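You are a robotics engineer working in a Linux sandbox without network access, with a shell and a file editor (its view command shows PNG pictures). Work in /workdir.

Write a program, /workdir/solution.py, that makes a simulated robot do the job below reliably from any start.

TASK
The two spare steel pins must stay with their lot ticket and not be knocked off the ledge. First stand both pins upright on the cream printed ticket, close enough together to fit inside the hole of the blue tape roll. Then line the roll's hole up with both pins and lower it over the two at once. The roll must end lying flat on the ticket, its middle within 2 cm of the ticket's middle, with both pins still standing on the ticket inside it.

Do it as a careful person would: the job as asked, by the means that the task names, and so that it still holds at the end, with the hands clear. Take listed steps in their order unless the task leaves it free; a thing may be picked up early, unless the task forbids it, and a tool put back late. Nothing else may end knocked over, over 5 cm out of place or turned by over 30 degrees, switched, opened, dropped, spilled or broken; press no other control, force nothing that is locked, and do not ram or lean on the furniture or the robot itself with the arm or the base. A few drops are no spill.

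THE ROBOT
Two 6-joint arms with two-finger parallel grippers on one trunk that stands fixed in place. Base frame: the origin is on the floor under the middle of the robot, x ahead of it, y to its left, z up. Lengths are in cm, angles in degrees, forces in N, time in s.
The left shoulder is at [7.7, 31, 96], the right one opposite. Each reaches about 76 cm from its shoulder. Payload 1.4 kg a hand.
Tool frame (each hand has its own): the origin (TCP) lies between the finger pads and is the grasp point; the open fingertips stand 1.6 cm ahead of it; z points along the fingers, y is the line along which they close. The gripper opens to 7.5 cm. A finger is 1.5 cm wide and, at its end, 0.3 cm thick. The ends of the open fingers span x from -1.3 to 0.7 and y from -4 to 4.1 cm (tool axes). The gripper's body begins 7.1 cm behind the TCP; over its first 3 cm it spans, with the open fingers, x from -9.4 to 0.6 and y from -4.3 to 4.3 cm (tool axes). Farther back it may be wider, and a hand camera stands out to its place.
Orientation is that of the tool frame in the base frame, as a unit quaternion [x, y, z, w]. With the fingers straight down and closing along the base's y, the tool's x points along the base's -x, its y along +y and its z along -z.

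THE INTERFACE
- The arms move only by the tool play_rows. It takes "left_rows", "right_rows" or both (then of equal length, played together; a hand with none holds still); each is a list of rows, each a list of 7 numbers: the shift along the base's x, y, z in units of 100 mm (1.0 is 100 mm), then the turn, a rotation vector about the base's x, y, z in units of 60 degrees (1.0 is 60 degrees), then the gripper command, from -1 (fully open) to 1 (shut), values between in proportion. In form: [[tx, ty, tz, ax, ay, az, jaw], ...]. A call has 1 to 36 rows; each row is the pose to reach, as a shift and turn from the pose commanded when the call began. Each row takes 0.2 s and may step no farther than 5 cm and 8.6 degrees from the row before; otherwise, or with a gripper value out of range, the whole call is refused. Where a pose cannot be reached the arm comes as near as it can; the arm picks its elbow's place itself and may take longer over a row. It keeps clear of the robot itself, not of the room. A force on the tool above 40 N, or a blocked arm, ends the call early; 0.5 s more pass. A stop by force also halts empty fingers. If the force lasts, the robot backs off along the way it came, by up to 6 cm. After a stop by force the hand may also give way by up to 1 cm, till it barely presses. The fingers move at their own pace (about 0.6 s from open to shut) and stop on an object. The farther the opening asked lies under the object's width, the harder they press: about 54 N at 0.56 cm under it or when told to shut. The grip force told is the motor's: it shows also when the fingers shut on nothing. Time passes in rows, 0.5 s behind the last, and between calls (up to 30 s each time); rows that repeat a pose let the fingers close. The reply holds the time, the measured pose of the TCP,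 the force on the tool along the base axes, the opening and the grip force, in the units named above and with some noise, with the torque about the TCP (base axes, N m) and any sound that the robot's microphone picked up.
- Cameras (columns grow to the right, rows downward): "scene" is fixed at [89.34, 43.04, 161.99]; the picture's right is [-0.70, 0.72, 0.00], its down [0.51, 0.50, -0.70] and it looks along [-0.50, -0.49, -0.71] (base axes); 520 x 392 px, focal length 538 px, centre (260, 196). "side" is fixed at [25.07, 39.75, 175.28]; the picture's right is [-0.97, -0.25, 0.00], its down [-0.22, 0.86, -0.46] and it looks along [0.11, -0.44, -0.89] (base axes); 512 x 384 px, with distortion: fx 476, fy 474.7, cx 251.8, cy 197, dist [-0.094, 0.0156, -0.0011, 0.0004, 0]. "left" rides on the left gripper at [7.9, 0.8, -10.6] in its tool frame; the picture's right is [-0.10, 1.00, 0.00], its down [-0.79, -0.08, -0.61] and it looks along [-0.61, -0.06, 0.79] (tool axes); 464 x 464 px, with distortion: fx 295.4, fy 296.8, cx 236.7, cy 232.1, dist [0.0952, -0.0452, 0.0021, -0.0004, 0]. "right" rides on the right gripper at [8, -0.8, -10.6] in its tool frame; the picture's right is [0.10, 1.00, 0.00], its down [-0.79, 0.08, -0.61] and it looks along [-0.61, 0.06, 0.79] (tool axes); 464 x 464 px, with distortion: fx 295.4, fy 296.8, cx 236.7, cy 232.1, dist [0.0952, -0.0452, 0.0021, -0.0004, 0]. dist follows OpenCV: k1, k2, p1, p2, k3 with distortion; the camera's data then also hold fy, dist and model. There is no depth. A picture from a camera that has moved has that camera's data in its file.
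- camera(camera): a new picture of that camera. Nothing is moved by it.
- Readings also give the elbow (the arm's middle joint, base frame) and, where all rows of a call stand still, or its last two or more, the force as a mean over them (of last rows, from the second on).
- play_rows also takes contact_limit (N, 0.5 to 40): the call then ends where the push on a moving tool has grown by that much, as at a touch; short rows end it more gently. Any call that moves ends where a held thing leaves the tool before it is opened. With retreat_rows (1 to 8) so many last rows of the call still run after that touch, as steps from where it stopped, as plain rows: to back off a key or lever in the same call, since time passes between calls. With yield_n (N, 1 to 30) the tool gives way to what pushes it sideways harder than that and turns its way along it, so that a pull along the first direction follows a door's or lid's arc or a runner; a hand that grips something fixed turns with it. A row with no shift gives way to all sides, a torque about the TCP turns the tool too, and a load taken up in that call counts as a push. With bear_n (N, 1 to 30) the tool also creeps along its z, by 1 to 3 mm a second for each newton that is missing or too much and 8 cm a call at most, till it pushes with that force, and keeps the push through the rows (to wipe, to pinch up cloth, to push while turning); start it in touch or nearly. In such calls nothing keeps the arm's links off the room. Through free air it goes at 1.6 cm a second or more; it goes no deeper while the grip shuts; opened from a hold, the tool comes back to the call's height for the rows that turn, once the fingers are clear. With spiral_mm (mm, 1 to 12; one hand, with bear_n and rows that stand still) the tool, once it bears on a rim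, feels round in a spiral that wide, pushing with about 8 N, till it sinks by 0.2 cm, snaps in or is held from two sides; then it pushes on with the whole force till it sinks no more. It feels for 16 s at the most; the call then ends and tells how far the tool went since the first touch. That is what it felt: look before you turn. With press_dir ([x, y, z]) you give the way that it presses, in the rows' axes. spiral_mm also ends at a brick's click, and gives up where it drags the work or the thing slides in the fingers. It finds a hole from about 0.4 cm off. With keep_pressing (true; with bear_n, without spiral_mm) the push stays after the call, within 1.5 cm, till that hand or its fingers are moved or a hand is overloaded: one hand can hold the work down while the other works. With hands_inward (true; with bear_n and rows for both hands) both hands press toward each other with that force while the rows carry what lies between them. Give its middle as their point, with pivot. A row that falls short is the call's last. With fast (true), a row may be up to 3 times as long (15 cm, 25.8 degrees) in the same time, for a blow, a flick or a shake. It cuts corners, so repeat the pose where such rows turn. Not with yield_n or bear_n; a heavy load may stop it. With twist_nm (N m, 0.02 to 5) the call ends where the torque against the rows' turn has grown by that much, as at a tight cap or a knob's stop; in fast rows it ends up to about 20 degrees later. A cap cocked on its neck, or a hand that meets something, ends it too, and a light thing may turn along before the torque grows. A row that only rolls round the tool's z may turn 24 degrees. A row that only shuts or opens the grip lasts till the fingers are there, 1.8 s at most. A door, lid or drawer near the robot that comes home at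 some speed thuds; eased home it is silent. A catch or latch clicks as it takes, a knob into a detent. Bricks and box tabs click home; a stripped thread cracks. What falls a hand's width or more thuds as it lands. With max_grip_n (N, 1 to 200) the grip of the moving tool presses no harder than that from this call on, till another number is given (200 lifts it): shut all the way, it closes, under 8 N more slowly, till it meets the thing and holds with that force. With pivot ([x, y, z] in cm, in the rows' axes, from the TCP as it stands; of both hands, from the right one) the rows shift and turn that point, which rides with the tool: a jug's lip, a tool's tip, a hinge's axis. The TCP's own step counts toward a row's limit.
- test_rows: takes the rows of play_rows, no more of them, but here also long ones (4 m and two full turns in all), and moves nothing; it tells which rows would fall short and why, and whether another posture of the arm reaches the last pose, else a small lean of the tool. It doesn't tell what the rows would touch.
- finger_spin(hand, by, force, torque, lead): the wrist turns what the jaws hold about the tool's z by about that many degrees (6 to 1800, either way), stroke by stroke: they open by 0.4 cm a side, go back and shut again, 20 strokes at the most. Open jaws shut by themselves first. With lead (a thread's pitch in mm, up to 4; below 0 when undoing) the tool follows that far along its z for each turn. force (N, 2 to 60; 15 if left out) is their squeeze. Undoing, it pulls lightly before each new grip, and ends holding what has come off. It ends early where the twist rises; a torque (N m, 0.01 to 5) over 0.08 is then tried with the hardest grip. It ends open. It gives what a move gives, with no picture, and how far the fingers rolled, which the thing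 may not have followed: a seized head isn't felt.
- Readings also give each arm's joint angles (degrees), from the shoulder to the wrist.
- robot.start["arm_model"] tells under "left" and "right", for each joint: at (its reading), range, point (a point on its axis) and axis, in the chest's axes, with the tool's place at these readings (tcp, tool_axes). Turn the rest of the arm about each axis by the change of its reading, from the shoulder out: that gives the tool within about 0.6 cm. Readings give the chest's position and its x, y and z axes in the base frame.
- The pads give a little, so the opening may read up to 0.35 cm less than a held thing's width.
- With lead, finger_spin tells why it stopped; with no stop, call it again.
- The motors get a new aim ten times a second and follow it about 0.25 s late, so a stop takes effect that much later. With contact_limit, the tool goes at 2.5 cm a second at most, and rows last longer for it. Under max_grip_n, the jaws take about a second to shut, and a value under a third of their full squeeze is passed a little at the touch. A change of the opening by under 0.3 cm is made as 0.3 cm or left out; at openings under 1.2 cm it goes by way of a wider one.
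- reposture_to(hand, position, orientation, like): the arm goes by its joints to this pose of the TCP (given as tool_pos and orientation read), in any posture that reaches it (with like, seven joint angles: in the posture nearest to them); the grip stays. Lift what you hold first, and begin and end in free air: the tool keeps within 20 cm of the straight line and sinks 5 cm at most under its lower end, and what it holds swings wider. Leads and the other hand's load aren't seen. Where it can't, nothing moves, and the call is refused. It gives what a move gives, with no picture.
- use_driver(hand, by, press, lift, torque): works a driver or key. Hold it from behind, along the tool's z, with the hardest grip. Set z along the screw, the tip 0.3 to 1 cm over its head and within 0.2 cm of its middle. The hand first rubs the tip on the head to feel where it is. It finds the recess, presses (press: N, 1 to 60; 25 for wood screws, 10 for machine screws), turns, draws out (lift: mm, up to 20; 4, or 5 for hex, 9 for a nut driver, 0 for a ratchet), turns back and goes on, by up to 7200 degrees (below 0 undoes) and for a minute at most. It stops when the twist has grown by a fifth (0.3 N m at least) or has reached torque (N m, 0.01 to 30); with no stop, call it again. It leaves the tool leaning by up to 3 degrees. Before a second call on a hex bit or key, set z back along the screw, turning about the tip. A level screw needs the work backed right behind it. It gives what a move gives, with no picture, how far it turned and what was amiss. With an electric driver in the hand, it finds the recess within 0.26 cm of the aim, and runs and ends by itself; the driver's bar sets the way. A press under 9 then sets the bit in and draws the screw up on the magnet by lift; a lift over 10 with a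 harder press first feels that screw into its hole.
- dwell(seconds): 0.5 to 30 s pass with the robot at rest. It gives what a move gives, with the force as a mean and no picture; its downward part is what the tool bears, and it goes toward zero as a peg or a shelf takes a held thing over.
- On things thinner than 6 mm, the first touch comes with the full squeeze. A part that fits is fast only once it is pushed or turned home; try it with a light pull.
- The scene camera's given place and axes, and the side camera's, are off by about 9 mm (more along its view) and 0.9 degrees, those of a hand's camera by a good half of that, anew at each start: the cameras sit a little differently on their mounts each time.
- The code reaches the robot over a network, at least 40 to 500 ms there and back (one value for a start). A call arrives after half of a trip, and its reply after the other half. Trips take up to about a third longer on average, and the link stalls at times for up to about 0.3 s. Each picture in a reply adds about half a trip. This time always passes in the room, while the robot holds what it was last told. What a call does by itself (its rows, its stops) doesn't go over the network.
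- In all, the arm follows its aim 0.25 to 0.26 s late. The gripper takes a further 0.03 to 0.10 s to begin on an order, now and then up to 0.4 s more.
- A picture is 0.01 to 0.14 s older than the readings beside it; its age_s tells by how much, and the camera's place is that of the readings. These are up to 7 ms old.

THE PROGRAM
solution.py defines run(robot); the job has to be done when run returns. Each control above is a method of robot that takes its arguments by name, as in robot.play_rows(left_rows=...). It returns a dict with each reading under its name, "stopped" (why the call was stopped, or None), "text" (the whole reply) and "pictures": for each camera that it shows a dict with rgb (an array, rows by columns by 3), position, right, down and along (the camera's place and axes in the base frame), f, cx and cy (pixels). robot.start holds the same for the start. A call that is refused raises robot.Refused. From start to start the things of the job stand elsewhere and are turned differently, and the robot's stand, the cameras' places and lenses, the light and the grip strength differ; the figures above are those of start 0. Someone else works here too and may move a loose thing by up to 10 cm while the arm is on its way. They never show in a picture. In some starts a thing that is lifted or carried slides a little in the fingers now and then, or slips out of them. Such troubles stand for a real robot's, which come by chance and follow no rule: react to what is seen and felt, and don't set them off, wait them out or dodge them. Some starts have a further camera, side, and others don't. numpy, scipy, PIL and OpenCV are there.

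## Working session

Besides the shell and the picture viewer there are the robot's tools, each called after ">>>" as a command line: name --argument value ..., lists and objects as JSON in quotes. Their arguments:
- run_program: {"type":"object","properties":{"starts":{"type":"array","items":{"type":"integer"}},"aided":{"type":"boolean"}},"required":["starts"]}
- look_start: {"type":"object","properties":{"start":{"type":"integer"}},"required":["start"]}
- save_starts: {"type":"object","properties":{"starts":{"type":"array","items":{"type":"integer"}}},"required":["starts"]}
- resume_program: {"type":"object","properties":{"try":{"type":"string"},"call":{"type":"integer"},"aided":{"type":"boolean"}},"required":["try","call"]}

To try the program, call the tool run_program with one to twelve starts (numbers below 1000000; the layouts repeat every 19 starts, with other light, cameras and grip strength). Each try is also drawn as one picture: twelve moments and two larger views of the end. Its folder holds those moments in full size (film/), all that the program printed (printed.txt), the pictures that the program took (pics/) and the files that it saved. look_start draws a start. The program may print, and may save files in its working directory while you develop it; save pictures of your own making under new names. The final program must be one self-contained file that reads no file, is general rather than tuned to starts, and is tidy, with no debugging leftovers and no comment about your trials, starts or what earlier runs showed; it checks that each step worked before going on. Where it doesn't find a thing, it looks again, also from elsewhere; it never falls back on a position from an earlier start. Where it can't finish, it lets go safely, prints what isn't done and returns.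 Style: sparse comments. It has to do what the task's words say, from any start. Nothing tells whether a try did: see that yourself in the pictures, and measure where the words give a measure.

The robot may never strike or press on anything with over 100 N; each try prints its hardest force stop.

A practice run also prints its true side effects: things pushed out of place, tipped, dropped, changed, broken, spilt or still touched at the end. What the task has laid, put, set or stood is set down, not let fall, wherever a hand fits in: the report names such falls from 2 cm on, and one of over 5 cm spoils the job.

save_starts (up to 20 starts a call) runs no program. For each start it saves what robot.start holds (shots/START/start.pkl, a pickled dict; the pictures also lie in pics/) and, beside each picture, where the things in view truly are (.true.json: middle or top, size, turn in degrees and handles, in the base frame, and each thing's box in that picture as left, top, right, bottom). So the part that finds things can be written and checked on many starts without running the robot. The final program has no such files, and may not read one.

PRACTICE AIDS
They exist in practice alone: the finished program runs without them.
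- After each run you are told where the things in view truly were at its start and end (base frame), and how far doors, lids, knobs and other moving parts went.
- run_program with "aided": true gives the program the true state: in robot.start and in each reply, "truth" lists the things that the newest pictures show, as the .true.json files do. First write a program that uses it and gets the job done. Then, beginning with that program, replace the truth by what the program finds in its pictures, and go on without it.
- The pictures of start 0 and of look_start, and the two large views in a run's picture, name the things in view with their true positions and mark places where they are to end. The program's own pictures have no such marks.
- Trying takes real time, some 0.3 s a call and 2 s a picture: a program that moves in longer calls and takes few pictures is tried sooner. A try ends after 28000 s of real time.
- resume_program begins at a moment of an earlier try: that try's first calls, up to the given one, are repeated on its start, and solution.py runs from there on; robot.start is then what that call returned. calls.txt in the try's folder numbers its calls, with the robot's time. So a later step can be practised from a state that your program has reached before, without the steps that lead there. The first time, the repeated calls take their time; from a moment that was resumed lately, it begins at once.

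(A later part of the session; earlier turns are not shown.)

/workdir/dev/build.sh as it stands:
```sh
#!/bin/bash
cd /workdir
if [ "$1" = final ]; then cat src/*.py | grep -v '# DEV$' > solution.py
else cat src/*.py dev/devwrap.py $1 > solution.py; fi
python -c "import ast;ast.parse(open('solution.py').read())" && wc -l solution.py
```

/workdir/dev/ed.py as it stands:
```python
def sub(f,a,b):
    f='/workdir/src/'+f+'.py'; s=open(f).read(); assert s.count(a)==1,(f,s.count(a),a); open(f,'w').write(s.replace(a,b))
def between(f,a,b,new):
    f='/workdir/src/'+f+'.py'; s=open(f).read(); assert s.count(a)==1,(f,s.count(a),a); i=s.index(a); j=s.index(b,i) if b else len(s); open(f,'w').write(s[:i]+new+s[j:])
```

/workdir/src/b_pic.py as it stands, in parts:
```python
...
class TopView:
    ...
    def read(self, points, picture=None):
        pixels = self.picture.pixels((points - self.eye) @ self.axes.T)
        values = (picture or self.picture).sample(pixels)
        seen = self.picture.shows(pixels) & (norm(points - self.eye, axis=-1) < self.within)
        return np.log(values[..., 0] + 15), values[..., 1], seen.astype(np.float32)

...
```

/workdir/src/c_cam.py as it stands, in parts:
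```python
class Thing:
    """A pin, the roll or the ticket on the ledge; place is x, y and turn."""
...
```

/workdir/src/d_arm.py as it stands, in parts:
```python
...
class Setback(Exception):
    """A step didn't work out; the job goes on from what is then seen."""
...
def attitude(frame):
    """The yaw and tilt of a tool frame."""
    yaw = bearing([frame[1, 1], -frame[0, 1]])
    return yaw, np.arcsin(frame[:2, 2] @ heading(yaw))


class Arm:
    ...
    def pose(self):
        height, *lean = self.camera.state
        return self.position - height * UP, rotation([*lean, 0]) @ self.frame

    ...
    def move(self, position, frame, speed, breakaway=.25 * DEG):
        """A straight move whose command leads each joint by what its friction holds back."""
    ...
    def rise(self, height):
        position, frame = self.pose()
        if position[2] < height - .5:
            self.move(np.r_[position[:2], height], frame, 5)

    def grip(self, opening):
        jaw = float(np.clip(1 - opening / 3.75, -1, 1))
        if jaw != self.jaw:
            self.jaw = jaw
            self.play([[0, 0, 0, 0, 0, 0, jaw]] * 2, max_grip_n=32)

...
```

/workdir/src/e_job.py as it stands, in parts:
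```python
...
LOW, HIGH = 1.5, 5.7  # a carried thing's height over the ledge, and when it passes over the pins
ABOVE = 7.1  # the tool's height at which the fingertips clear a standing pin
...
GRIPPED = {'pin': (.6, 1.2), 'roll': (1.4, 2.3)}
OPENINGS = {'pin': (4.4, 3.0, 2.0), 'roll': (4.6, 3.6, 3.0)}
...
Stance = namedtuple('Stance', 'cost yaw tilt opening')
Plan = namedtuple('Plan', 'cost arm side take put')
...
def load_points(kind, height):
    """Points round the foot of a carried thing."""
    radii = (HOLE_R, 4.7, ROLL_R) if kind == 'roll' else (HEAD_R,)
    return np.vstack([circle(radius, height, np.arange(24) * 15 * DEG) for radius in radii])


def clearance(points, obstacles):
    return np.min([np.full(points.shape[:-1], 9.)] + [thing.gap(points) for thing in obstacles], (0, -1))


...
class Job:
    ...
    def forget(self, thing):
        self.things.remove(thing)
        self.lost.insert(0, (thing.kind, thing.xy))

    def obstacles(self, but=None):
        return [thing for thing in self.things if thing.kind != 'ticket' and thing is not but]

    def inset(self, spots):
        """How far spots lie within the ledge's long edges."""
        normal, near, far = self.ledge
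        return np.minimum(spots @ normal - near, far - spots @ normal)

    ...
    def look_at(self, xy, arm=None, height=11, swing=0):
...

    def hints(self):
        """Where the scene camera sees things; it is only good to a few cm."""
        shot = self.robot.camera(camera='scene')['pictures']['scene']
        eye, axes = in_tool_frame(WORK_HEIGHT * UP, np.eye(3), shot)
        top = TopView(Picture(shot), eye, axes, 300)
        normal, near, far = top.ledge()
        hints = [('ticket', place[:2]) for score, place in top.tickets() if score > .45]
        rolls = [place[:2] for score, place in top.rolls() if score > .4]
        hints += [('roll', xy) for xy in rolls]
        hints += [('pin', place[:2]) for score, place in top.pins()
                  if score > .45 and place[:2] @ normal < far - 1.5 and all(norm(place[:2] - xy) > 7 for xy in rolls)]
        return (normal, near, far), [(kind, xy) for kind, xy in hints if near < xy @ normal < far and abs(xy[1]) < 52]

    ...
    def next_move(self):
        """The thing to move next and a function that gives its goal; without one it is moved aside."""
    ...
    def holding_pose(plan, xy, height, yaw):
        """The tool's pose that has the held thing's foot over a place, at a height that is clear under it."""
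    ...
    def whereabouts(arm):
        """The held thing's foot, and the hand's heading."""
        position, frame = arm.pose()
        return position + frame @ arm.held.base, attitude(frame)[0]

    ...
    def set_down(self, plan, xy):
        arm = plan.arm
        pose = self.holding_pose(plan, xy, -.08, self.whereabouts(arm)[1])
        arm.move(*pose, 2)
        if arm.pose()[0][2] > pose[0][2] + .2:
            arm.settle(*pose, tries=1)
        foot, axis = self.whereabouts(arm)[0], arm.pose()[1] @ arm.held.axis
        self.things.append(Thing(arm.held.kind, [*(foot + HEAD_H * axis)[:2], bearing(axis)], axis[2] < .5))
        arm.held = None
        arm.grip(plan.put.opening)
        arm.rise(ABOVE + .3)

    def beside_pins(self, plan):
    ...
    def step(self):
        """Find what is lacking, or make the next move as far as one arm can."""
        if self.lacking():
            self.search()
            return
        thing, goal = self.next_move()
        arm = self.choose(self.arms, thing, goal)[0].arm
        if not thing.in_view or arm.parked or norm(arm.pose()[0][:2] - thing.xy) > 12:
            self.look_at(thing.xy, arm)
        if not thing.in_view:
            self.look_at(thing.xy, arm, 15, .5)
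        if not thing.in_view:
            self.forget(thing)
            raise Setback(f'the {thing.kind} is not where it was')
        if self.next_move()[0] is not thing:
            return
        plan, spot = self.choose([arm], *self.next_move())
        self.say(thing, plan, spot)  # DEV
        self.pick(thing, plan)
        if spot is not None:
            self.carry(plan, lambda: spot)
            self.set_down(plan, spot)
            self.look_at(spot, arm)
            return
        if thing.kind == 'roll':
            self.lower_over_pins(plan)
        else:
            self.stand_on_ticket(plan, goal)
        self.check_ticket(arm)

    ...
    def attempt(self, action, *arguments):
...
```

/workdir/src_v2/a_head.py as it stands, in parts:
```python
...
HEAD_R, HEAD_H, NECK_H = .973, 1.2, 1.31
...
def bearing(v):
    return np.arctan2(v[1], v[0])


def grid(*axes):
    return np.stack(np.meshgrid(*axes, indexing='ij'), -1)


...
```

View /workdir/runs/017_start53/film.png

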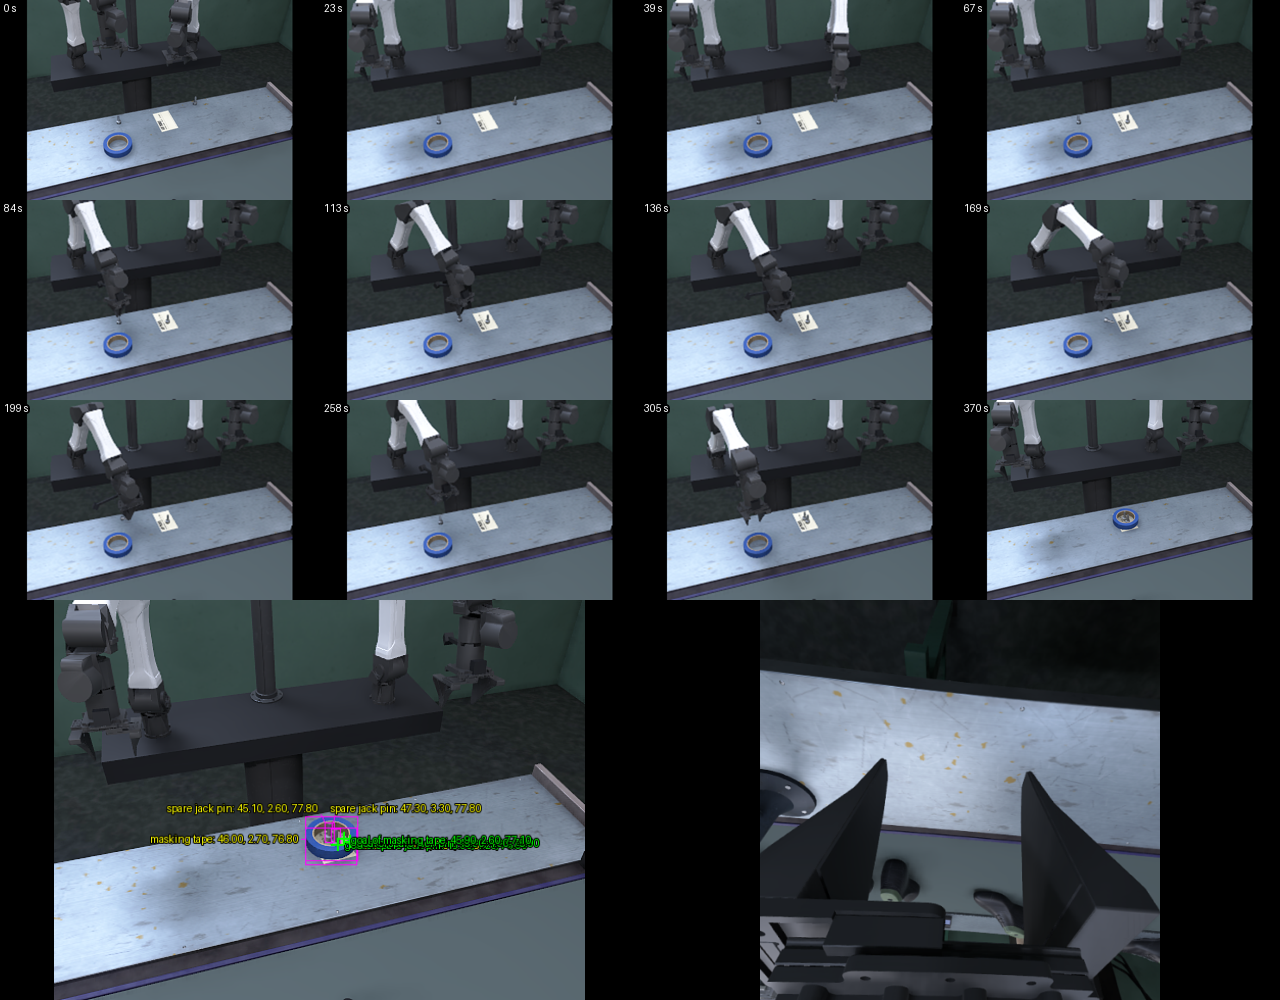

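```bash
cd /workdir; grep -v '^     call' runs/017_start57/trace.txt | cut -c1-200; cat runs/017_start57/printed.txt | tail -3; ls runs/017_start57
```

```text
#1 l look_for/look_at tcp[45.09  3.88 10.93] st[75.62  1.24 -0.99] t[48.22  2.45]q1.00/1.00 r[ 61.41 -18.92]q0.98/0.55 p[ 45.83 -12.18]q0.96/1.00
#2 l look_for/look_at tcp[40.56 14.14 10.71] st[75.60  1.51 -0.52] t[48.58  2.81]q0.95/0.85 p[ 46.26 -11.71]q0.82/0.94 p[43.08 14.25]q0.84/1.00
>> pin [43.08 14.25] by left tilt 22 side 0 take -23/4.4 put -31/4.4 spot 
#3 l step/pick        tcp[42.36 14.31  7.09] st[75.63  1.62 -0.38] t[48.65  2.66]q1.00/0.84 p[43.17 14.22]q0.88/1.00
#4 l step/pick        tcp[42.78 14.59  3.68] st[75.53  1.83 -0.34] p[43.16 14.22]q0.89/1.00
#5 l step/pick        tcp[42.80 14.29  5.45] st[75.52  1.68 -0.36] held[43.22 14.11  1.88] lean1.1 q0.88 t[48.62  2.28]q0.99/0.74
#6 l stand_on_ticket/carry tcp[47.46  6.69  4.89] st[75.64  1.60 -0.34] held[47.78  6.52  1.30] lean0.7 q0.83 t[48.26  2.34]q0.98/0.80
#7 l stand_on_ticket/carry tcp[49.11  3.36  5.01] st[75.69  1.62 -0.85] held[49.49  3.16  1.43] lean0.5 q0.88 t[48.27  2.41]q1.00/0.88 p[ 45.81 -12.14]q0.91/0.46
#8 l stand_on_ticket/hover tcp[49.02  3.52  4.45] st[75.69  1.67 -0.90] held[49.37  3.34  0.86] lean0.4 q0.82 t[48.31  2.53]q1.00/0.91 p[ 45.87 -12.01]q0.91/0.48
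#9 l check_ticket/look_at tcp[44.51  2.79 11.10] st[75.66  1.47 -0.73] t[48.28  2.55]q1.00/1.00 r[ 61.47 -18.77]q0.99/0.54 p[ 45.89 -12.08]q0.92/0.95 p[49.44  3.31]q0.85/1.00
#10 r step/look_at     tcp[ 44.05 -13.01  10.98] st[75.49 -0.29  0.21] t[47.55  3.25]q0.98/0.64 r[ 61.52 -17.64]q0.96/0.57 p[ 45.64 -11.52]q0.83/1.00 p[48.68  4.00]q0.87/0.85
>> pin [ 45.64 -11.52] by right tilt 22 side 0 take 25/4.4 put 39/4.4 spot 
#11 r step/pick        tcp[ 45.01 -11.81   6.80] st[75.68  0.30  1.06] t[47.67  3.19]q0.97/0.85 r[ 61.39 -17.66]q0.96/0.72 p[ 45.67 -11.51]q0.91/1.00 p[48.76  3.93]q0.90/1.00
#12 r step/pick        tcp[ 45.18 -11.75   3.71] st[75.64  0.39  1.18] p[ 45.66 -11.55]q0.90/1.00
#13 r step/pick        tcp[ 45.22 -11.79   5.39] st[75.66  0.25  1.11] held[ 45.66 -11.56   1.92] lean0.7 q0.93 t[47.88  3.03]q0.96/0.85 r[ 61.53 -17.92]q0.98/0.78 p[48.97  3.77]q0.89/1.00
#14 r stand_on_ticket/carry tcp[45.42 -2.94  4.78] st[75.78  0.27  0.95] held[45.86 -2.63  1.33] lean0.4 q0.90 t[48.12  3.40]q0.96/0.59 p[49.25  4.14]q0.90/0.55
#15 r stand_on_ticket/carry tcp[45.79 -0.82  4.80] st[75.81  0.06  1.11] held[46.21 -0.54  0.34] lean1.0 q0.77 t[48.21  3.38]q1.00/0.87
>> Setback: stopped in row 5 (right hand): the held thing left the tool; the commanded pose is now the measured one
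#16 r step/look_at     tcp[ 56.13 -19.09  11.45] st[75.48  0.92  1.00] r[ 61.18 -18.68]q0.99/1.00
>> roll [ 61.18 -18.68] by right tilt 28 side 1 take 12/4.6 put 38/3.6 spot 
#17 r step/pick        tcp[ 59.70 -14.29   7.04] st[75.66  1.30  1.26] r[ 61.34 -18.53]q0.94/0.85
#18 r step/pick        tcp[ 59.51 -14.12   2.27] st[75.63  1.28  1.12] r[ 61.33 -18.52]q0.97/0.73
#19 r step/pick        tcp[ 59.32 -14.28   3.20] st[75.63  1.28  1.12] held[ 60.71 -18.73   1.43] lean1.3 q0.97
#20 r lower_over_pins/carry tcp[54.29 -6.92  3.05] st[75.69  0.90  1.09] held[ 57.20 -10.62   0.14] lean0.9 q0.97 t[48.37  3.36]q1.00/0.41
#21 r lower_over_pins/carry tcp[52.40 -4.45  3.95] st[75.92  0.39  1.37] held[55.88 -7.65  0.80] lean4.9 q0.93 t[48.13  3.03]q0.89/0.67 p[49.25  3.71]q0.87/0.98 p[46.76  1.59]q0.87/1.00
>> Setback: the roll is sliding out of the fingers
#22 r step/look_at     tcp[52.40 -9.18 11.13] st[75.62 -0.11  1.04] t[47.97  2.58]q0.95/0.63 p[49.12  3.31]q0.88/1.00 p[46.62  1.18]q0.81/0.72 r[55.83 -8.07]q0.99/1.00
>> roll [55.83 -8.07] by right tilt 22 side 1 take 52/4.6 put 51/3.0 spot 
#23 r step/pick        tcp[51.83 -5.62  6.62] st[75.84 -0.00  1.48] t[48.02  3.10]q0.92/0.79 p[49.16  3.79]q0.90/1.00 p[46.68  1.67]q0.84/1.00 r[55.88 -7.45]q0.98/0.96
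#24 r step/pick        tcp[51.74 -5.00  6.85] st[75.90  0.28  1.54] t[48.09  3.14]q0.91/0.82 p[49.24  3.84]q0.89/1.00 p[46.76  1.71]q0.81/1.00 r[55.92 -7.46]q0.99/0.85
#25 r step/pick        tcp[51.85 -5.03  2.61] st[75.75 -0.10  1.35] t[48.07  3.08]q0.80/0.54 p[49.19  3.73]q0.83/0.74 p[46.72  1.64]q0.84/1.00 r[55.93 -7.50]q0.98/0.75
#26 r step/pick        tcp[51.77 -5.19  1.97] st[75.67 -0.14  1.42] t[48.19  3.07]q0.87/0.52 p[49.33  3.80]q0.78/0.51 p[46.83  1.68]q0.86/0.89 r[56.05 -7.61]q0.98/0.68
#27 r step/pick        tcp[52.17 -5.06  2.34] st[75.68  0.14  1.53] t[48.21  3.06]q0.89/0.51 p[49.41  3.82]q0.82/0.73 p[46.90  1.71]q0.86/1.00 r[56.09 -7.71]q0.98/0.71
#28 r step/pick        tcp[51.77 -5.47  3.07] st[75.88  0.07  1.53] held[55.73 -7.86  0.75] lean0.8 q0.99 t[48.21  2.98]q0.89/0.65 p[49.36  3.65]q0.85/1.00 p[46.87  1.55]q0.83/1.00
#29 r lower_over_pins/carry tcp[50.23 -3.39  3.63] st[75.90  0.28  1.72] held[54.15 -5.83  1.28] lean0.5 q0.99 t[48.14  3.27]q0.89/0.66 p[49.31  3.94]q0.87/1.00 p[46.82  1.81]q0.88/1.00
#30 r lower_over_pins/hover tcp[50.51 -2.94  8.13] st[75.93  0.39  1.66] held[54.53 -5.31  5.39] lean2.8 q1.00 t[48.17  3.21]q0.91/0.84 p[49.34  3.90]q0.91/1.00 p[46.85  1.77]q0.84/1.00
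#31 r lower_over_pins/hover tcp[50.24 -3.32  8.13] st[75.86  0.44  1.57] held[54.18 -5.77  5.36] lean0.5 q1.00 t[48.11  3.23]q0.91/0.80 p[49.27  3.90]q0.92/1.00 p[46.79  1.76]q0.83/1.00
#32 r lower_over_pins/hover tcp[44.10  5.35  8.36] st[75.90 -0.57  2.61] held[47.99  2.85  5.56] lean1.7 q0.99 t[48.07  3.39]q0.98/0.48
#33 r lower_over_pins/hover tcp[44.18  5.53  5.84] st[75.92 -0.33  1.48] held[48.19  3.09  3.17] lean1.4 q0.95 t[48.56  3.57]q0.98/0.60
#34 r lower_over_pins/hover tcp[44.47  5.64  5.67] st[75.87 -0.36  1.31] held[48.43  3.20  2.91] lean0.2 q0.97 t[48.70  3.34]q0.94/0.59 p[49.81  4.08]q0.71/0.49
#35 r lower_over_pins/hover tcp[44.67  5.40  3.31] st[75.91 -0.34  1.28] held[48.61  2.93  0.55] lean0.3 q0.94 t[48.67  3.45]q0.93/0.33
#36 r check_ticket/look_at tcp[43.30  2.55 11.04] st[75.79  0.24  0.94] p[49.43  4.11]q0.88/0.56 p[46.95  1.97]q0.91/0.74 r[48.23  2.91]q0.98/1.00
>> Done.
roll [55.83 -8.07] by right tilt 22 side 1 take 52/4.6 put 51/3.0 spot 
Done.
cpu 46
calls.txt
film
film.png
log.pkl
pics
printed.txt
solution.py
trace.txt
```

```bash
cd /workdir && cat dev/slides.py; python dev/slides.py 2>&1 | tail -70
```

```text
import re,glob,numpy as np
for f in sorted(glob.glob('runs/01[0-9]_*/trace.txt')+glob.glob('runs/0[2-9][0-9]_*/trace.txt')):
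    last=None
    for l in open(f):
        if 'left the tool' in l and l.startswith('>>'): print(f[5:-10],'slip-out')
        m=re.search(r'^#(\d+).*tcp\[(.*?)\].*held\[(.*?)\]',l)
        if not m:
            if l.startswith('#'): last=None
            continue
        t=np.array(m[2].split(),float);h=np.array(m[3].split(),float);d=t[2]-h[2];r=np.hypot(*(t-h)[:2])
        if last is not None and abs(d-last)>.5: print(f[5:-10],m[1],'roll' if r>3 else 'pin','slid %.2f foot %.2f'%(d-last,h[2]))
        last=d
010_start10 10 pin slid 0.70 foot 0.78
010_start12 58 roll slid 1.44 foot -0.09
010_start13 27 roll slid 1.50 foot 0.14
010_start5 8 pin slid 1.33 foot 0.12
011_start19 9 pin slid 1.28 foot 0.10
011_start19 slip-out
011_start20 27 roll slid 1.32 foot 0.11
011_start20 36 roll slid 1.57 foot 0.01
011_start25 30 roll slid 1.72 foot 0.07
011_start35 16 pin slid 1.23 foot 0.17
011_start35 35 roll slid 1.47 foot 0.00
013_start43 9 pin slid 1.37 foot -0.06
013_start43 27 pin slid 1.21 foot 0.05
013_start44 slip-out
014_start0 21 pin slid 2.28 foot 1.77
014_start0 37 pin slid 2.38 foot 2.11
014_start1 27 roll slid 0.93 foot 1.79
014_start1 34 pin slid 1.96 foot 1.80
014_start14 13 roll slid 0.57 foot 2.09
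014_start14 19 pin slid 2.56 foot 1.93
014_start5 16 pin slid 2.30 foot 1.87
014_start5 41 pin slid 3.17 foot 1.70
014_start8 13 pin slid 2.17 foot 2.26
014_start9 16 pin slid 2.04 foot 1.44
014_start9 34 pin slid 1.89 foot 1.93
015_start10 23 pin slid 2.45 foot 2.07
015_start10 41 pin slid 2.69 foot 1.75
015_start2 21 pin slid 2.32 foot 1.59
015_start2 27 pin slid 1.40 foot 0.02
015_start2 52 roll slid 1.61 foot 0.05
015_start3 21 pin slid 2.53 foot 1.92
015_start3 slip-out
015_start3 53 pin slid 2.56 foot 1.76
015_start5 16 pin slid 2.19 foot 1.76
015_start5 35 pin slid 2.69 foot 1.64
015_start6 16 pin slid 2.72 foot 1.61
015_start6 34 pin slid 2.33 foot 1.97
015_start7 24 pin slid 2.42 foot 1.72
015_start8 13 pin slid 2.12 foot 2.18
016_start13 9 pin slid 0.78 foot 0.64
016_start2 slip-out
016_start2 12 pin slid 1.13 foot -0.06
016_start2 32 roll slid 0.64 foot 0.63
016_start3 42 roll slid 1.73 foot -0.03
017_start53 21 pin slid 1.40 foot 0.18
017_start53 slip-out
017_start53 39 pin slid 2.30 foot 1.82
017_start57 15 pin slid 1.01 foot 0.34
017_start57 slip-out
017_start57 20 roll slid 1.14 foot 0.14
017_start60 slip-out
```

```bash
cd /workdir && cp -r src src_v3 && python - <<'E'
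exec(open('dev/ed.py').read())
sub('e_job',"""        if not thing.in_view or arm.parked or norm(arm.pose()[0][:2] - thing.xy) > 12:
            self.look_at(thing.xy, arm)
        if not thing.in_view:
            self.look_at(thing.xy, arm, 15, .5)
        if not thing.in_view:
            self.forget(thing)
            raise Setback(f'the {thing.kind} is not where it was')
        if self.next_move()""","""        if not thing.in_view or arm.parked or norm(arm.pose()[0][:2] - thing.xy) > 12:
            self.revisit(thing, arm)
        if self.next_move()""")
sub('e_job',"""    def hints(self):""","""    def revisit(self, thing, arm):
        for height, swing in ((11, 0), (15, .5)):
            thing.in_view = False
            self.look_at(thing.xy, arm, height, swing)
            if thing.in_view:
                return
        self.forget(thing)
        raise Setback(f'the {thing.kind} is not where it was')

    def hints(self):""")
sub('e_job',"""                self.set_down(plan, spot)
            for thing in self.things:
                thing.in_view = False
        arm.rise(ABOVE)
""","""                self.set_down(plan, spot)
            self.revisit(self.things[-1], arm)
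        arm.rise(ABOVE)
""")
E
grep -n "def let_go" -A28 src/e_job.py
```

```text
558:    def let_go(self, arm):
559-        """Put down what is still held on the nearest free spot, and take the hand up."""
560-        if arm.held:
561-            kind, (foot, yaw) = arm.held.kind, self.whereabouts(arm)
562-            if arm.width < GRIPPED[kind][0] / 2:
563-                arm.held = None
564-                self.things.append(Thing(kind, [*foot[:2], 0]))
565-            else:
566-                stance = Stance(0, *attitude(arm.pose()[1]), OPENINGS[kind][-1])
567-                plan = Plan(0, arm, 0, stance, stance)
568-                spots = foot[:2] + grid(*[np.arange(-12, 13, 1.5)] * 2).reshape(-1, 2)
569-                gaps = clearance(load_points(kind, 0) + np.pad(spots, ((0, 0), (0, 1)))[:, None], self.obstacles())
570-                cost = (norm(spots - foot[:2], axis=1) + 20 * np.maximum(.7 - gaps, 0) + 10 * (self.inset(spots) < 2)
571-                        + np.maximum(norm(spots - arm.foot, axis=1) - norm(foot[:2] - arm.foot), 0))
572-                spot = spots[np.argmin(cost)]
573-                if norm(spot - foot[:2]) > .1:
574-                    for xy in (foot[:2], spot):
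575-                        arm.move(*self.holding_pose(plan, xy, HIGH, yaw), 4)
576-                self.set_down(plan, spot)
577-            self.revisit(self.things[-1], arm)
578-        arm.rise(ABOVE)
579-
580-    def attempt(self, action, *arguments):
581-        try:
582-            action(*arguments)
583-            return True
584-        except (Setback, self.robot.Refused) as setback:
585-            print('Setback:', setback)
586-            self.setbacks += 1
```

```bash
cd /workdir && python - <<'E'
exec(open('dev/ed.py').read())
sub('e_job',"""        self.things.append(Thing(arm.held.kind, [*(foot + HEAD_H * axis)[:2], bearing(axis)], axis[2] < .5))
        arm.held = None
        arm.grip(plan.put.opening)
        arm.rise(ABOVE + .3)
""","""        thing = Thing(arm.held.kind, [*(foot + HEAD_H * axis)[:2], bearing(axis)], axis[2] < .5)
        self.things.append(thing)
        arm.held = None
        arm.grip(plan.put.opening)
        arm.rise(ABOVE + .3)
        return thing
""")
sub('e_job',"""            self.set_down(plan, spot)
            self.look_at(spot, arm)
            return
""","""            self.revisit(self.set_down(plan, spot), arm)
            return
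""")
between('e_job',"    def let_go(self, arm):","    def attempt(",'''    def put_down_nearby(self, arm):
        foot, yaw = self.whereabouts(arm)
        stance = Stance(0, *attitude(arm.pose()[1]), OPENINGS[arm.held.kind][-1])
        plan = Plan(0, arm, 0, stance, stance)
        spots = foot[:2] + grid(*[np.arange(-12, 13, 1.5)] * 2).reshape(-1, 2)
        gaps = clearance(load_points(arm.held.kind, 0) + np.pad(spots, ((0, 0), (0, 1)))[:, None], self.obstacles())
        cost = (norm(spots - foot[:2], axis=1) + 20 * np.maximum(.7 - gaps, 0) + 10 * (self.inset(spots) < 2)
                + np.maximum(norm(spots - arm.foot, axis=1) - norm(foot[:2] - arm.foot), 0))
        spot = spots[np.argmin(cost)]
        if norm(spot - foot[:2]) > .1:
            for xy in (foot[:2], spot):
                arm.move(*self.holding_pose(plan, xy, HIGH, yaw), 4)
        return self.set_down(plan, spot)

    def let_go(self, arm):
        """Put down what is still held, or see where it fell, and take the hand up."""
        if arm.held and arm.width < GRIPPED[arm.held.kind][0] / 2:
            dropped = Thing(arm.held.kind, [*self.whereabouts(arm)[0][:2], 0])
            self.things.append(dropped)
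            arm.held = None
            self.revisit(dropped, arm)
        elif arm.held:
            self.revisit(self.put_down_nearby(arm), arm)
        arm.rise(ABOVE)

''')
E
dev/build.sh
```

```text
1423 solution.py
```

>>> run_program --starts '[62,63,64,65,66,67,68,69,70,71,72,73]'

```text
start 62: the program ran to its end; ended at 317 s after 156 calls; force stops 0; side effects: none; picture: runs/018_start62/film.png
truly, at the start (base frame, cm): spare jack pin middle [37.8, 11.7, 77.7], turned -114.0 degrees; lot ticket middle [57.5, 9.8, 75.5], turned 71.0 degrees; spare jack pin middle [38.9, -13.9, 77.7], turned -110.0 degrees; masking tape middle [51.2, -27.0, 76.7], turned -147.0 degrees
truly, at the end (base frame, cm): spare jack pin middle [59.0, 9.1, 77.8], turned -105.0 degrees; lot ticket middle [57.5, 9.8, 75.5], turned 71.0 degrees; spare jack pin middle [56.5, 10.5, 77.8], turned -74.0 degrees; masking tape middle [57.7, 9.9, 76.8], turned -108.0 degrees
pin [37.87 10.80] by left tilt 28 side 0 take -31/4.4 put -21/4.4 spot 
pin [ 38.44 -15.38] by left tilt 28 side 0 take -54/4.4 put -22/4.4 spot 
roll [ 51.40 -26.97] by right tilt 22 side 1 take 4/4.6 put 35/4.6 spot [45.00 -3.00]
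Setback: the roll is sliding out of the fingers
roll [ 49.03 -18.52] by right tilt 22 side 1 take 15/4.6 put 35/4.6 spot [45.00 -3.00]
Setback: the roll is sliding out of the fingers
roll [ 46.89 -11.55] by left tilt 28 side 1 take -17/4.6 put -7/3.0 spot 
Done.
cpu 62

start 63: the program ran to its end; ended at 250 s after 139 calls; force stops 0; side effects: none; picture: runs/018_start63/film.png
truly, at the start (base frame, cm): spare jack pin middle [48.9, 27.4, 77.7], turned 23.0 degrees; lot ticket middle [52.5, 13.5, 75.5], turned -141.0 degrees; spare jack pin middle [40.4, -8.9, 77.7], turned 89.0 degrees; masking tape middle [51.2, -13.3, 76.7], turned -119.0 degrees
truly, at the end (base frame, cm): spare jack pin middle [53.8, 12.9, 77.8], turned 7.0 degrees; lot ticket middle [52.5, 13.5, 75.5], turned -141.0 degrees; spare jack pin middle [51.0, 14.2, 77.8], turned 119.0 degrees; masking tape middle [52.5, 13.6, 76.8], turned -100.0 degrees
pin [49.06 26.96] by left tilt 22 side 0 take -4/4.4 put -20/4.4 spot 
pin [ 39.77 -11.02] by left tilt 22 side 0 take -51/4.4 put -20/4.4 spot 
roll [ 51.34 -12.68] by right tilt 22 side 1 take 21/4.6 put 35/4.6 spot [45.00 -3.00]
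roll [45.05 -6.02] by left tilt 22 side 1 take -43/4.6 put -34/3.6 spot 
Done.
cpu 54

start 64: the program ran to its end; ended at 206 s after 118 calls; force stops 0; side effects: none; picture: runs/018_start64/film.png
truly, at the start (base frame, cm): spare jack pin middle [42.1, 0.3, 77.7], turned -62.0 degrees; lot ticket middle [53.3, 2.4, 75.5], turned -35.0 degrees; spare jack pin middle [42.5, -17.0, 77.7], turned -138.0 degrees; masking tape middle [38.8, -35.8, 76.7], turned 19.0 degrees
truly, at the end (base frame, cm): spare jack pin middle [54.4, 3.6, 77.8], turned -50.0 degrees; lot ticket middle [53.3, 2.4, 75.5], turned -35.0 degrees; spare jack pin middle [52.6, 1.3, 77.8], turned -123.0 degrees; masking tape middle [53.8, 2.5, 76.8], turned 77.0 degrees
pin [41.65 -0.01] by left tilt 28 side 0 take -40/4.4 put -29/4.4 spot 
pin [ 42.51 -16.77] by right tilt 28 side 0 take 20/4.4 put 35/4.4 spot 
roll [ 38.92 -35.96] by right tilt 28 side 1 take -10/4.6 put 50/3.6 spot 
Done.
cpu 45

start 65: the program ran to its end; ended at 215 s after 109 calls; force stops 0; side effects: none; picture: runs/018_start65/film.png
truly, at the start (base frame, cm): spare jack pin middle [38.4, 8.4, 77.7], turned -40.0 degrees; lot ticket middle [50.0, 13.0, 75.5], turned -82.0 degrees; spare jack pin middle [48.8, -10.3, 77.7], turned -113.0 degrees; masking tape middle [39.7, -21.7, 76.7], turned 153.0 degrees
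truly, at the end (base frame, cm): spare jack pin middle [51.5, 12.5, 77.8], turned -27.0 degrees; lot ticket middle [50.0, 13.0, 75.5], turned -82.0 degrees; spare jack pin middle [48.6, 13.6, 77.8], turned -90.0 degrees; masking tape middle [49.9, 13.0, 76.8], turned 166.0 degrees
pin [38.07  7.99] by left tilt 22 side 0 take -34/4.4 put -21/4.4 spot 
pin [ 48.75 -10.82] by left tilt 33 side 0 take -44/4.4 put -21/4.4 spot 
roll [ 39.39 -22.21] by left tilt 39 side 1 take -42/4.6 put -21/3.6 spot 
Done.
cpu 49

start 66: the program ran to its end; ended at 254 s after 130 calls; force stops 0; side effects: none; picture: runs/018_start66/film.png
truly, at the start (base frame, cm): spare jack pin middle [34.1, 10.9, 77.7], turned -49.0 degrees; lot ticket middle [51.0, 16.2, 75.5], turned 80.0 degrees; spare jack pin middle [38.0, 0.6, 77.7], turned -114.0 degrees; masking tape middle [46.1, -21.8, 76.7], turned -1.0 degrees
truly, at the end (base frame, cm): spare jack pin middle [52.3, 15.8, 77.8], turned -32.0 degrees; lot ticket middle [51.0, 16.2, 75.5], turned 80.0 degrees; spare jack pin middle [49.6, 16.7, 77.8], turned -89.0 degrees; masking tape middle [50.5, 16.6, 76.8], turned 36.0 degrees
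pin [34.27 11.67] by left tilt 22 side 0 take -33/4.4 put -17/4.4 spot 
pin [38.11  1.35] by left tilt 22 side 0 take -42/4.4 put -16/4.4 spot 
roll [ 46.22 -21.62] by right tilt 22 side 1 take 12/4.6 put 38/4.6 spot [40.50 -3.00]
roll [41.07 -2.63] by left tilt 22 side 1 take -43/4.6 put -32/3.6 spot 
Done.
cpu 55

start 67: the program ran to its end; ended at 326 s after 158 calls; force stops 0; side effects: none; picture: runs/018_start67/film.png
truly, at the start (base frame, cm): spare jack pin middle [55.5, 14.7, 77.7], turned -128.0 degrees; lot ticket middle [55.3, 2.4, 75.5], turned 5.0 degrees; spare jack pin middle [42.4, -17.1, 77.7], turned -175.0 degrees; masking tape middle [61.6, -14.7, 76.7], turned -37.0 degrees
truly, at the end (base frame, cm): spare jack pin middle [56.5, 3.4, 77.8], turned -161.0 degrees; lot ticket middle [55.3, 2.4, 75.5], turned 5.0 degrees; spare jack pin middle [54.1, 1.4, 77.8], turned -162.0 degrees; masking tape middle [55.5, 2.5, 76.8], turned -16.0 degrees
pin [55.53 13.74] by left tilt 28 side 0 take -18/4.4 put -29/4.4 spot 
Setback: the pin is sliding out of the fingers
pin [55.76 14.19] by left tilt 28 side 0 take -18/4.4 put -28/4.4 spot 
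Setback: the pin is sliding out of the fingers
pin [55.91 13.96] by left tilt 28 side 0 take 11/4.4 put -15/4.4 spot 
pin [ 42.35 -16.84] by right tilt 28 side 0 take 20/4.4 put 32/4.4 spot 
roll [ 61.90 -14.89] by right tilt 33 side 1 take 15/4.6 put 33/3.6 spot 
Setback: stopped in row 4 (right hand): the held thing left the tool; the commanded pose is now the measured one
roll [59.89 -9.93] by right tilt 33 side 1 take 20/4.6 put 33/3.6 spot 
Done.
cpu 63

start 68: the program ran to its end; ended at 291 s after 149 calls; force stops 0; side effects: none; picture: runs/018_start68/film.png
truly, at the start (base frame, cm): spare jack pin middle [41.5, 15.0, 77.7], turned 144.0 degrees; lot ticket middle [50.9, 13.1, 75.5], turned -61.0 degrees; spare jack pin middle [52.5, 0.0, 77.7], turned -154.0 degrees; masking tape middle [45.5, -16.8, 76.7], turned -170.0 degrees
truly, at the end (base frame, cm): spare jack pin middle [52.4, 12.3, 77.8], turned 147.0 degrees; lot ticket middle [50.9, 13.1, 75.5], turned -61.0 degrees; spare jack pin middle [49.6, 13.7, 77.8], turned -142.0 degrees; masking tape middle [50.8, 12.9, 76.8], turned -153.0 degrees
pin [41.42 15.26] by left tilt 22 side 0 take -23/4.4 put -19/4.4 spot 
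pin [52.58  0.28] by left tilt 28 side 0 take -33/4.4 put -21/4.4 spot 
roll [ 45.63 -16.47] by left tilt 39 side 1 take -50/4.6 put -20/3.6 spot 
Setback: stopped in row 9 (left hand): the held thing left the tool; the commanded pose is now the measured one
roll [ 45.40 -10.11] by left tilt 28 side 1 take -30/4.6 put -20/3.6 spot 
Setback: the roll is sliding out of the fingers
roll [46.23 -1.12] by left tilt 22 side 1 take -9/4.6 put -7/3.0 spot 
Done.
cpu 59

start 69: the program ran to its end; ended at 300 s after 145 calls; force stops 0; side effects: none; picture: runs/018_start69/film.png
truly, at the start (base frame, cm): spare jack pin middle [41.2, 15.8, 77.7], turned -170.0 degrees; lot ticket middle [55.1, 17.3, 75.5], turned 143.0 degrees; spare jack pin middle [39.2, -19.1, 77.7], turned -127.0 degrees; masking tape middle [57.1, -19.1, 76.7], turned 9.0 degrees
truly, at the end (base frame, cm): spare jack pin middle [56.6, 17.0, 77.8], turned -162.0 degrees; lot ticket middle [55.1, 17.3, 75.5], turned 143.0 degrees; spare jack pin middle [53.3, 17.7, 77.8], turned -89.0 degrees; masking tape middle [54.8, 17.3, 76.8], turned 54.0 degrees
pin [41.23 16.22] by left tilt 28 side 0 take -21/4.4 put -14/4.4 spot 
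pin [ 39.78 -18.20] by left tilt 39 side 0 take -55/4.4 put -14/4.4 spot 
roll [ 57.28 -18.96] by right tilt 22 side 1 take 12/4.6 put 38/4.6 spot [45.00  0.00]
roll [44.97  0.84] by left tilt 22 side 1 take -37/4.6 put -14/3.6 spot 
Done.
cpu 55

start 70: the program ran to its end; ended at 208 s after 112 calls; force stops 0; side effects: none; picture: runs/018_start70/film.png
truly, at the start (base frame, cm): spare jack pin middle [58.0, 5.6, 77.7], turned -113.0 degrees; lot ticket middle [49.6, 5.0, 75.5], turned 18.0 degrees; spare jack pin middle [45.0, -18.6, 77.7], turned -118.0 degrees; masking tape middle [51.0, -37.8, 76.7], turned -70.0 degrees
truly, at the end (base frame, cm): spare jack pin middle [50.9, 5.8, 77.8], turned -115.0 degrees; lot ticket middle [49.6, 5.0, 75.5], turned 18.0 degrees; spare jack pin middle [48.2, 4.4, 77.8], turned -95.0 degrees; masking tape middle [49.4, 5.1, 76.8], turned -24.0 degrees
pin [58.07  4.94] by left tilt 28 side 0 take -26/4.4 put -29/4.4 spot 
pin [ 45.08 -18.38] by right tilt 28 side 0 take 17/4.4 put 39/4.4 spot 
roll [ 51.06 -38.03] by right tilt 28 side 1 take -10/4.6 put 39/3.0 spot 
Done.
cpu 46

start 71: the program ran to its end; ended at 282 s after 149 calls; force stops 0; side effects: none; picture: runs/018_start71/film.png
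truly, at the start (base frame, cm): spare jack pin middle [57.1, 16.9, 77.7], turned -60.0 degrees; lot ticket middle [41.8, 11.9, 75.5], turned -176.0 degrees; spare jack pin middle [38.6, -7.4, 77.7], turned -177.0 degrees; masking tape middle [46.0, -27.0, 76.7], turned 44.0 degrees
truly, at the end (base frame, cm): spare jack pin middle [42.9, 13.0, 77.8], turned -71.0 degrees; lot ticket middle [41.8, 11.9, 75.5], turned -176.0 degrees; spare jack pin middle [40.6, 10.9, 77.8], turned -160.0 degrees; masking tape middle [41.6, 12.0, 76.8], turned 89.0 degrees
pin [57.02 16.91] by left tilt 22 side 0 take -14/4.4 put -26/4.4 spot 
pin [38.52 -7.83] by right tilt 22 side 0 take 34/4.4 put 50/4.4 spot 
roll [ 46.10 -27.08] by right tilt 28 side 1 take 4/4.6 put 49/3.6 spot 
Setback: the roll is sliding out of the fingers
roll [ 46.03 -26.92] by right tilt 28 side 1 take 4/4.6 put 49/3.6 spot 
Done.
cpu 54

start 72: the program ran to its end; ended at 251 s after 130 calls; force stops 0; side effects: none; picture: runs/018_start72/film.png
truly, at the start (base frame, cm): spare jack pin middle [38.8, 19.6, 77.7], turned 68.0 degrees; lot ticket middle [45.9, 2.6, 75.5], turned -177.0 degrees; spare jack pin middle [41.6, -17.1, 77.7], turned 73.0 degrees; masking tape middle [55.1, -19.8, 76.7], turned 16.0 degrees
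truly, at the end (base frame, cm): spare jack pin middle [47.2, 3.2, 77.8], turned 46.0 degrees; lot ticket middle [45.9, 2.6, 75.5], turned -177.0 degrees; spare jack pin middle [44.7, 2.4, 77.8], turned 94.0 degrees; masking tape middle [45.9, 2.8, 76.8], turned 42.0 degrees
pin [38.54 19.73] by left tilt 22 side 0 take -18/4.4 put -33/4.4 spot 
Setback: the pin is sliding out of the fingers
pin [38.90 19.58] by left tilt 22 side 0 take -18/4.4 put -32/4.4 spot 
pin [ 41.65 -17.35] by right tilt 22 side 0 take 20/4.4 put 40/4.4 spot 
roll [ 55.26 -19.96] by right tilt 22 side 1 take 12/4.6 put 39/3.0 spot 
Done.
cpu 49

start 73: the program ran to its end; ended at 287 s after 155 calls; force stops 0; side effects: none; picture: runs/018_start73/film.png
truly, at the start (base frame, cm): spare jack pin middle [50.6, 37.5, 77.7], turned -69.0 degrees; lot ticket middle [54.6, 28.4, 75.5], turned 73.0 degrees; spare jack pin middle [40.3, 1.6, 77.7], turned -44.0 degrees; masking tape middle [56.0, -14.7, 76.7], turned -72.0 degrees
truly, at the end (base frame, cm): spare jack pin middle [56.2, 28.3, 77.8], turned -79.0 degrees; lot ticket middle [54.6, 28.4, 75.5], turned 73.0 degrees; spare jack pin middle [53.1, 28.6, 77.8], turned -11.0 degrees; masking tape middle [54.6, 28.4, 76.8], turned -34.0 degrees; right-foot black outsole middle [51.0, -70.7, 75.9], turned 0.0 degrees
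pin [50.69 37.58] by left tilt 22 side 0 take 10/4.4 put -2/4.4 spot 
pin [40.30  1.51] by left tilt 22 side 0 take -40/4.4 put -2/4.4 spot 
Setback: the pin is sliding out of the fingers
pin [43.90 10.02] by left tilt 22 side 0 take -28/4.4 put -1/4.4 spot 
roll [ 56.10 -14.79] by right tilt 22 side 1 take 17/4.6 put 38/4.6 spot [45.00  0.00]
roll [44.74 -0.07] by left tilt 22 side 1 take -38/4.6 put -17/3.6 spot 
Setback: the roll is not where it was
roll [51.56 -5.49] by left tilt 28 side 1 take -23/4.6 put -2/3.6 spot 
Done.
cpu 58
```

```bash
cd /workdir; for s in 62 67 68 71; do echo == $s; grep -v '^     call' runs/018_start$s/trace.txt | grep -E "held|>>" | awk '/>> roll/{p=1} p' | cut -c1-130; done
```

```text
== 62
>> roll [ 51.40 -26.97] by right tilt 22 side 1 take 4/4.6 put 35/4.6 spot [45.00 -3.00]
#28 r step/pick        tcp[ 50.28 -22.16   3.56] st[75.62 -0.81  1.80] held[ 51.15 -26.78   1.43] lean0.9 q0.93
#29 r step/carry       tcp[ 47.01 -13.91   3.72] st[75.62 -0.81  1.80] held[ 48.97 -18.17   0.15] lean0.8 q0.98
>> Setback: the roll is sliding out of the fingers
>> roll [ 49.03 -18.52] by right tilt 22 side 1 take 15/4.6 put 35/4.6 spot [45.00 -3.00]
#33 r step/pick        tcp[ 47.13 -13.73   3.65] st[75.67 -1.51  1.50] held[ 48.87 -18.10   1.67] lean0.6 q0.93
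#34 r step/carry       tcp[44.09 -5.80  3.70] st[75.67 -1.51  1.50] held[46.95 -9.54  0.13] lean0.3 q0.98
>> Setback: the roll is sliding out of the fingers
>> roll [ 46.89 -11.55] by left tilt 28 side 1 take -17/4.6 put -7/3.0 spot 
#39 l step/pick        tcp[47.53 -6.69  3.29] st[76.53  4.49  2.01] held[ 46.68 -11.26   1.04] lean1.7 q0.98
#40 l lower_over_pins/carry tcp[51.75  0.87  3.09] st[76.70  4.06  2.53] held[51.49 -3.81  0.90] lean0.9 q0.98 p[58.73  8.41]q0.81
#41 l lower_over_pins/carry tcp[53.42  1.91  4.10] st[76.63  3.90  2.69] held[53.38 -2.76  1.95] lean0.4 q0.97 t[57.21  9.11]q0.87
#42 l lower_over_pins/carry tcp[56.11  3.35  3.52] st[76.64  3.79  2.72] held[56.09 -1.32  1.36] lean0.2 q0.97 t[57.34  8.99]q0.82
#43 l lower_over_pins/hover tcp[56.43  3.29  7.79] st[76.79  3.71  3.22] held[56.37 -1.39  5.63] lean0.4 q0.97 t[57.33  9.02]q0.83
#44 l lower_over_pins/hover tcp[57.52 13.75  8.09] st[76.57  3.16  3.24] held[57.45  9.05  5.96] lean0.7 q0.98 t[57.96  9.35]q1.00
#45 l lower_over_pins/hover tcp[58.25 14.06  7.94] st[76.51  2.80  3.25] held[58.20  9.37  5.80] lean0.5 q0.98 t[57.92  9.32]q1.00
#46 l lower_over_pins/hover tcp[58.10 13.99  5.12] st[76.48  2.77  3.26] held[58.05  9.32  2.95] lean0.2 q0.97 t[57.91  9.09]q0.77
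#47 l lower_over_pins/hover tcp[58.23 13.76  2.91] st[76.48  2.77  3.26] held[58.18  9.10  0.72] lean0.1 q0.93
>> Done.
== 67
>> roll [ 61.90 -14.89] by right tilt 33 side 1 take 15/4.6 put 33/3.6 spot 
#36 r step/pick        tcp[ 59.13 -10.41   2.65] st[75.99 -2.94  1.23] held[ 60.61 -14.80   0.63] lean1.9 q0.97 t[56.26  3.15]q0.9
#37 r lower_over_pins/carry tcp[56.92 -6.22  3.09] st[76.26 -3.18  0.74] held[59.86 -9.83  0.98] lean3.4 q0.95 t[55.55  2.80]q0.89
>> Setback: stopped in row 4 (right hand): the held thing left the tool; the commanded pose is now the measured one
>> roll [59.89 -9.93] by right tilt 33 side 1 take 20/4.6 put 33/3.6 spot 
#41 r step/pick        tcp[56.61 -5.48  2.94] st[76.23 -3.21  0.85] held[58.45 -9.70  0.82] lean1.5 q0.98 t[55.66  2.82]q0.93/0.75
#42 r lower_over_pins/carry tcp[55.87 -3.73  3.10] st[76.28 -3.20  0.65] held[58.64 -7.39  0.96] lean0.3 q0.98 t[55.51  2.81]q0.91
#43 r lower_over_pins/hover tcp[55.84 -3.58  7.62] st[76.32 -2.97  0.58] held[58.61 -7.24  5.48] lean0.4 q0.97 t[55.55  2.77]q0.92
#44 r lower_over_pins/hover tcp[52.71  6.32  7.82] st[76.23 -3.30  0.25] held[55.48  2.64  5.71] lean0.2 q0.96 t[55.22  2.85]q1.00
#45 r lower_over_pins/hover tcp[52.20  6.34  6.78] st[76.33 -3.29  0.20] held[54.94  2.65  4.66] lean0.4 q0.97 t[55.36  2.71]q0.97
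#46 r lower_over_pins/hover tcp[52.53  6.18  7.85] st[76.32 -3.13  0.29] held[55.31  2.52  5.72] lean0.2 q0.97 t[55.41  2.62]q1.00
#47 r lower_over_pins/hover tcp[52.62  6.11  4.93] st[76.29 -3.32  0.29] held[55.37  2.43  2.82] lean0.3 q0.97 t[55.34  2.61]q1.00
#48 r lower_over_pins/hover tcp[52.44  6.19  2.68] st[76.29 -3.28  0.24] held[55.22  2.54  0.53] lean0.3 q0.89 t[55.32  2.65]q1.00
>> Done.
== 68
>> roll [ 45.63 -16.47] by left tilt 39 side 1 take -50/4.6 put -20/3.6 spot 
#28 l step/pick        tcp[ 48.10 -12.84   3.27] st[75.66  2.77 -3.75] held[ 44.90 -16.26   0.92] lean1.4 q0.99
>> Setback: stopped in row 9 (left hand): the held thing left the tool; the commanded pose is now the measured one
>> roll [ 45.40 -10.11] by left tilt 28 side 1 take -30/4.6 put -20/3.6 spot 
#32 l step/pick        tcp[47.21 -5.71  3.44] st[75.45  2.86 -2.90] held[45.33 -9.98  1.04] lean0.9 q0.98
#33 l lower_over_pins/carry tcp[47.86  3.26  4.09] st[75.36  2.79 -1.79] held[46.67 -1.29  0.16] lean0.7 q0.97 t[50.59 13.48]q0.98
>> Setback: the roll is sliding out of the fingers
>> roll [46.23 -1.12] by left tilt 22 side 1 take -9/4.6 put -7/3.0 spot 
#39 l step/pick        tcp[46.40  3.59  2.93] st[75.51  2.55 -1.73] held[46.17 -1.08  0.66] lean1.8 q0.98 t[50.42 13.40]q0.92/0.55
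#40 l lower_over_pins/carry tcp[49.06  7.64  3.39] st[75.59  2.99 -1.79] held[49.15  2.95  1.06] lean1.5 q0.97 t[50.91 13.16]q0.86
#41 l lower_over_pins/hover tcp[49.36  7.59  7.97] st[75.62  3.05 -1.89] held[49.38  2.93  5.64] lean0.6 q0.96 t[50.72 13.45]q0.91
#42 l lower_over_pins/hover tcp[50.67 18.08  8.05] st[75.53  2.83 -1.07] held[50.65 13.38  5.79] lean1.1 q0.95 t[51.39 13.19]q0.91
#43 l lower_over_pins/hover tcp[51.40 17.63  7.90] st[75.50  2.78 -0.85] held[51.42 12.95  5.59] lean0.5 q0.97 t[51.28 13.00]q0.91
#44 l lower_over_pins/hover tcp[51.22 17.53  5.22] st[75.42  2.76 -0.91] held[51.26 12.84  2.92] lean0.1 q0.95 t[51.34 13.06]q0.86
#45 l lower_over_pins/hover tcp[51.43 17.61  3.15] st[75.43  2.74 -0.93] held[51.46 12.92  0.84] lean0.1 q0.96 t[51.34 13.17]q0.78
>> Done.
== 71
>> roll [ 46.10 -27.08] by right tilt 28 side 1 take 4/4.6 put 49/3.6 spot 
#27 r step/pick        tcp[ 45.39 -22.32   4.21] st[75.00  0.88 -2.45] held[ 46.19 -26.85   0.10] lean0.8 q0.99
>> Setback: the roll is sliding out of the fingers
>> roll [ 46.03 -26.92] by right tilt 28 side 1 take 4/4.6 put 49/3.6 spot 
#31 r step/pick        tcp[ 45.21 -22.23   4.01] st[75.02  0.90 -2.46] held[ 46.10 -26.81   1.58] lean0.2 q0.99
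#32 r lower_over_pins/carry tcp[ 44.10 -13.88   3.70] st[75.02  0.90 -2.46] held[ 46.12 -18.05   1.24] lean0.6 q0.98
#33 r lower_over_pins/carry tcp[43.69 -5.65  3.81] st[75.02  0.90 -2.46] held[46.73 -9.17  1.37] lean0.4 q0.98
#34 r lower_over_pins/carry tcp[43.24  2.07  3.46] st[75.35  0.55 -1.69] held[47.04 -0.57  0.99] lean1.3 q0.99 p[40.52 10.58]q0.86
#35 r lower_over_pins/carry tcp[43.64  5.67  3.54] st[75.47  1.13 -1.63] held[47.47  3.07  1.05] lean0.6 q0.99 t[41.77 11.66]q0.90
#36 r lower_over_pins/hover tcp[43.59  5.38  7.91] st[75.53  1.11 -1.56] held[47.45  2.77  5.48] lean0.2 q0.98 t[41.84 11.55]q0.95
#37 r lower_over_pins/hover tcp[37.86 13.94  8.01] st[75.61  1.26 -1.32] held[41.68 11.34  5.54] lean0.6 q0.96 t[42.04 11.54]q0.97
#38 r lower_over_pins/hover tcp[38.02 14.06  8.04] st[75.62  1.34 -1.22] held[41.84 11.44  5.57] lean0.5 q0.98 t[42.04 11.55]q0.97
#39 r lower_over_pins/hover tcp[37.96 13.89  4.94] st[75.66  1.46 -1.07] held[41.80 11.27  2.49] lean0.7 q0.99 t[42.03 11.58]q0.86
#40 r lower_over_pins/hover tcp[38.11 14.12  5.34] st[75.68  1.45 -1.08] held[41.95 11.49  2.90] lean0.3 q0.98 t[42.03 11.62]q0.84
#41 r lower_over_pins/hover tcp[37.91 14.20  3.04] st[75.64  1.49 -1.05] held[41.75 11.59  0.58] lean0.4 q0.97 t[42.02 11.61]q0.88
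#42 r lower_over_pins/hover tcp[38.17 14.24  3.12] st[75.64  1.61 -1.13] held[42.02 11.62  0.69] lean0.5 q0.96 t[42.09 11.57]q0.87
>> Done.
```

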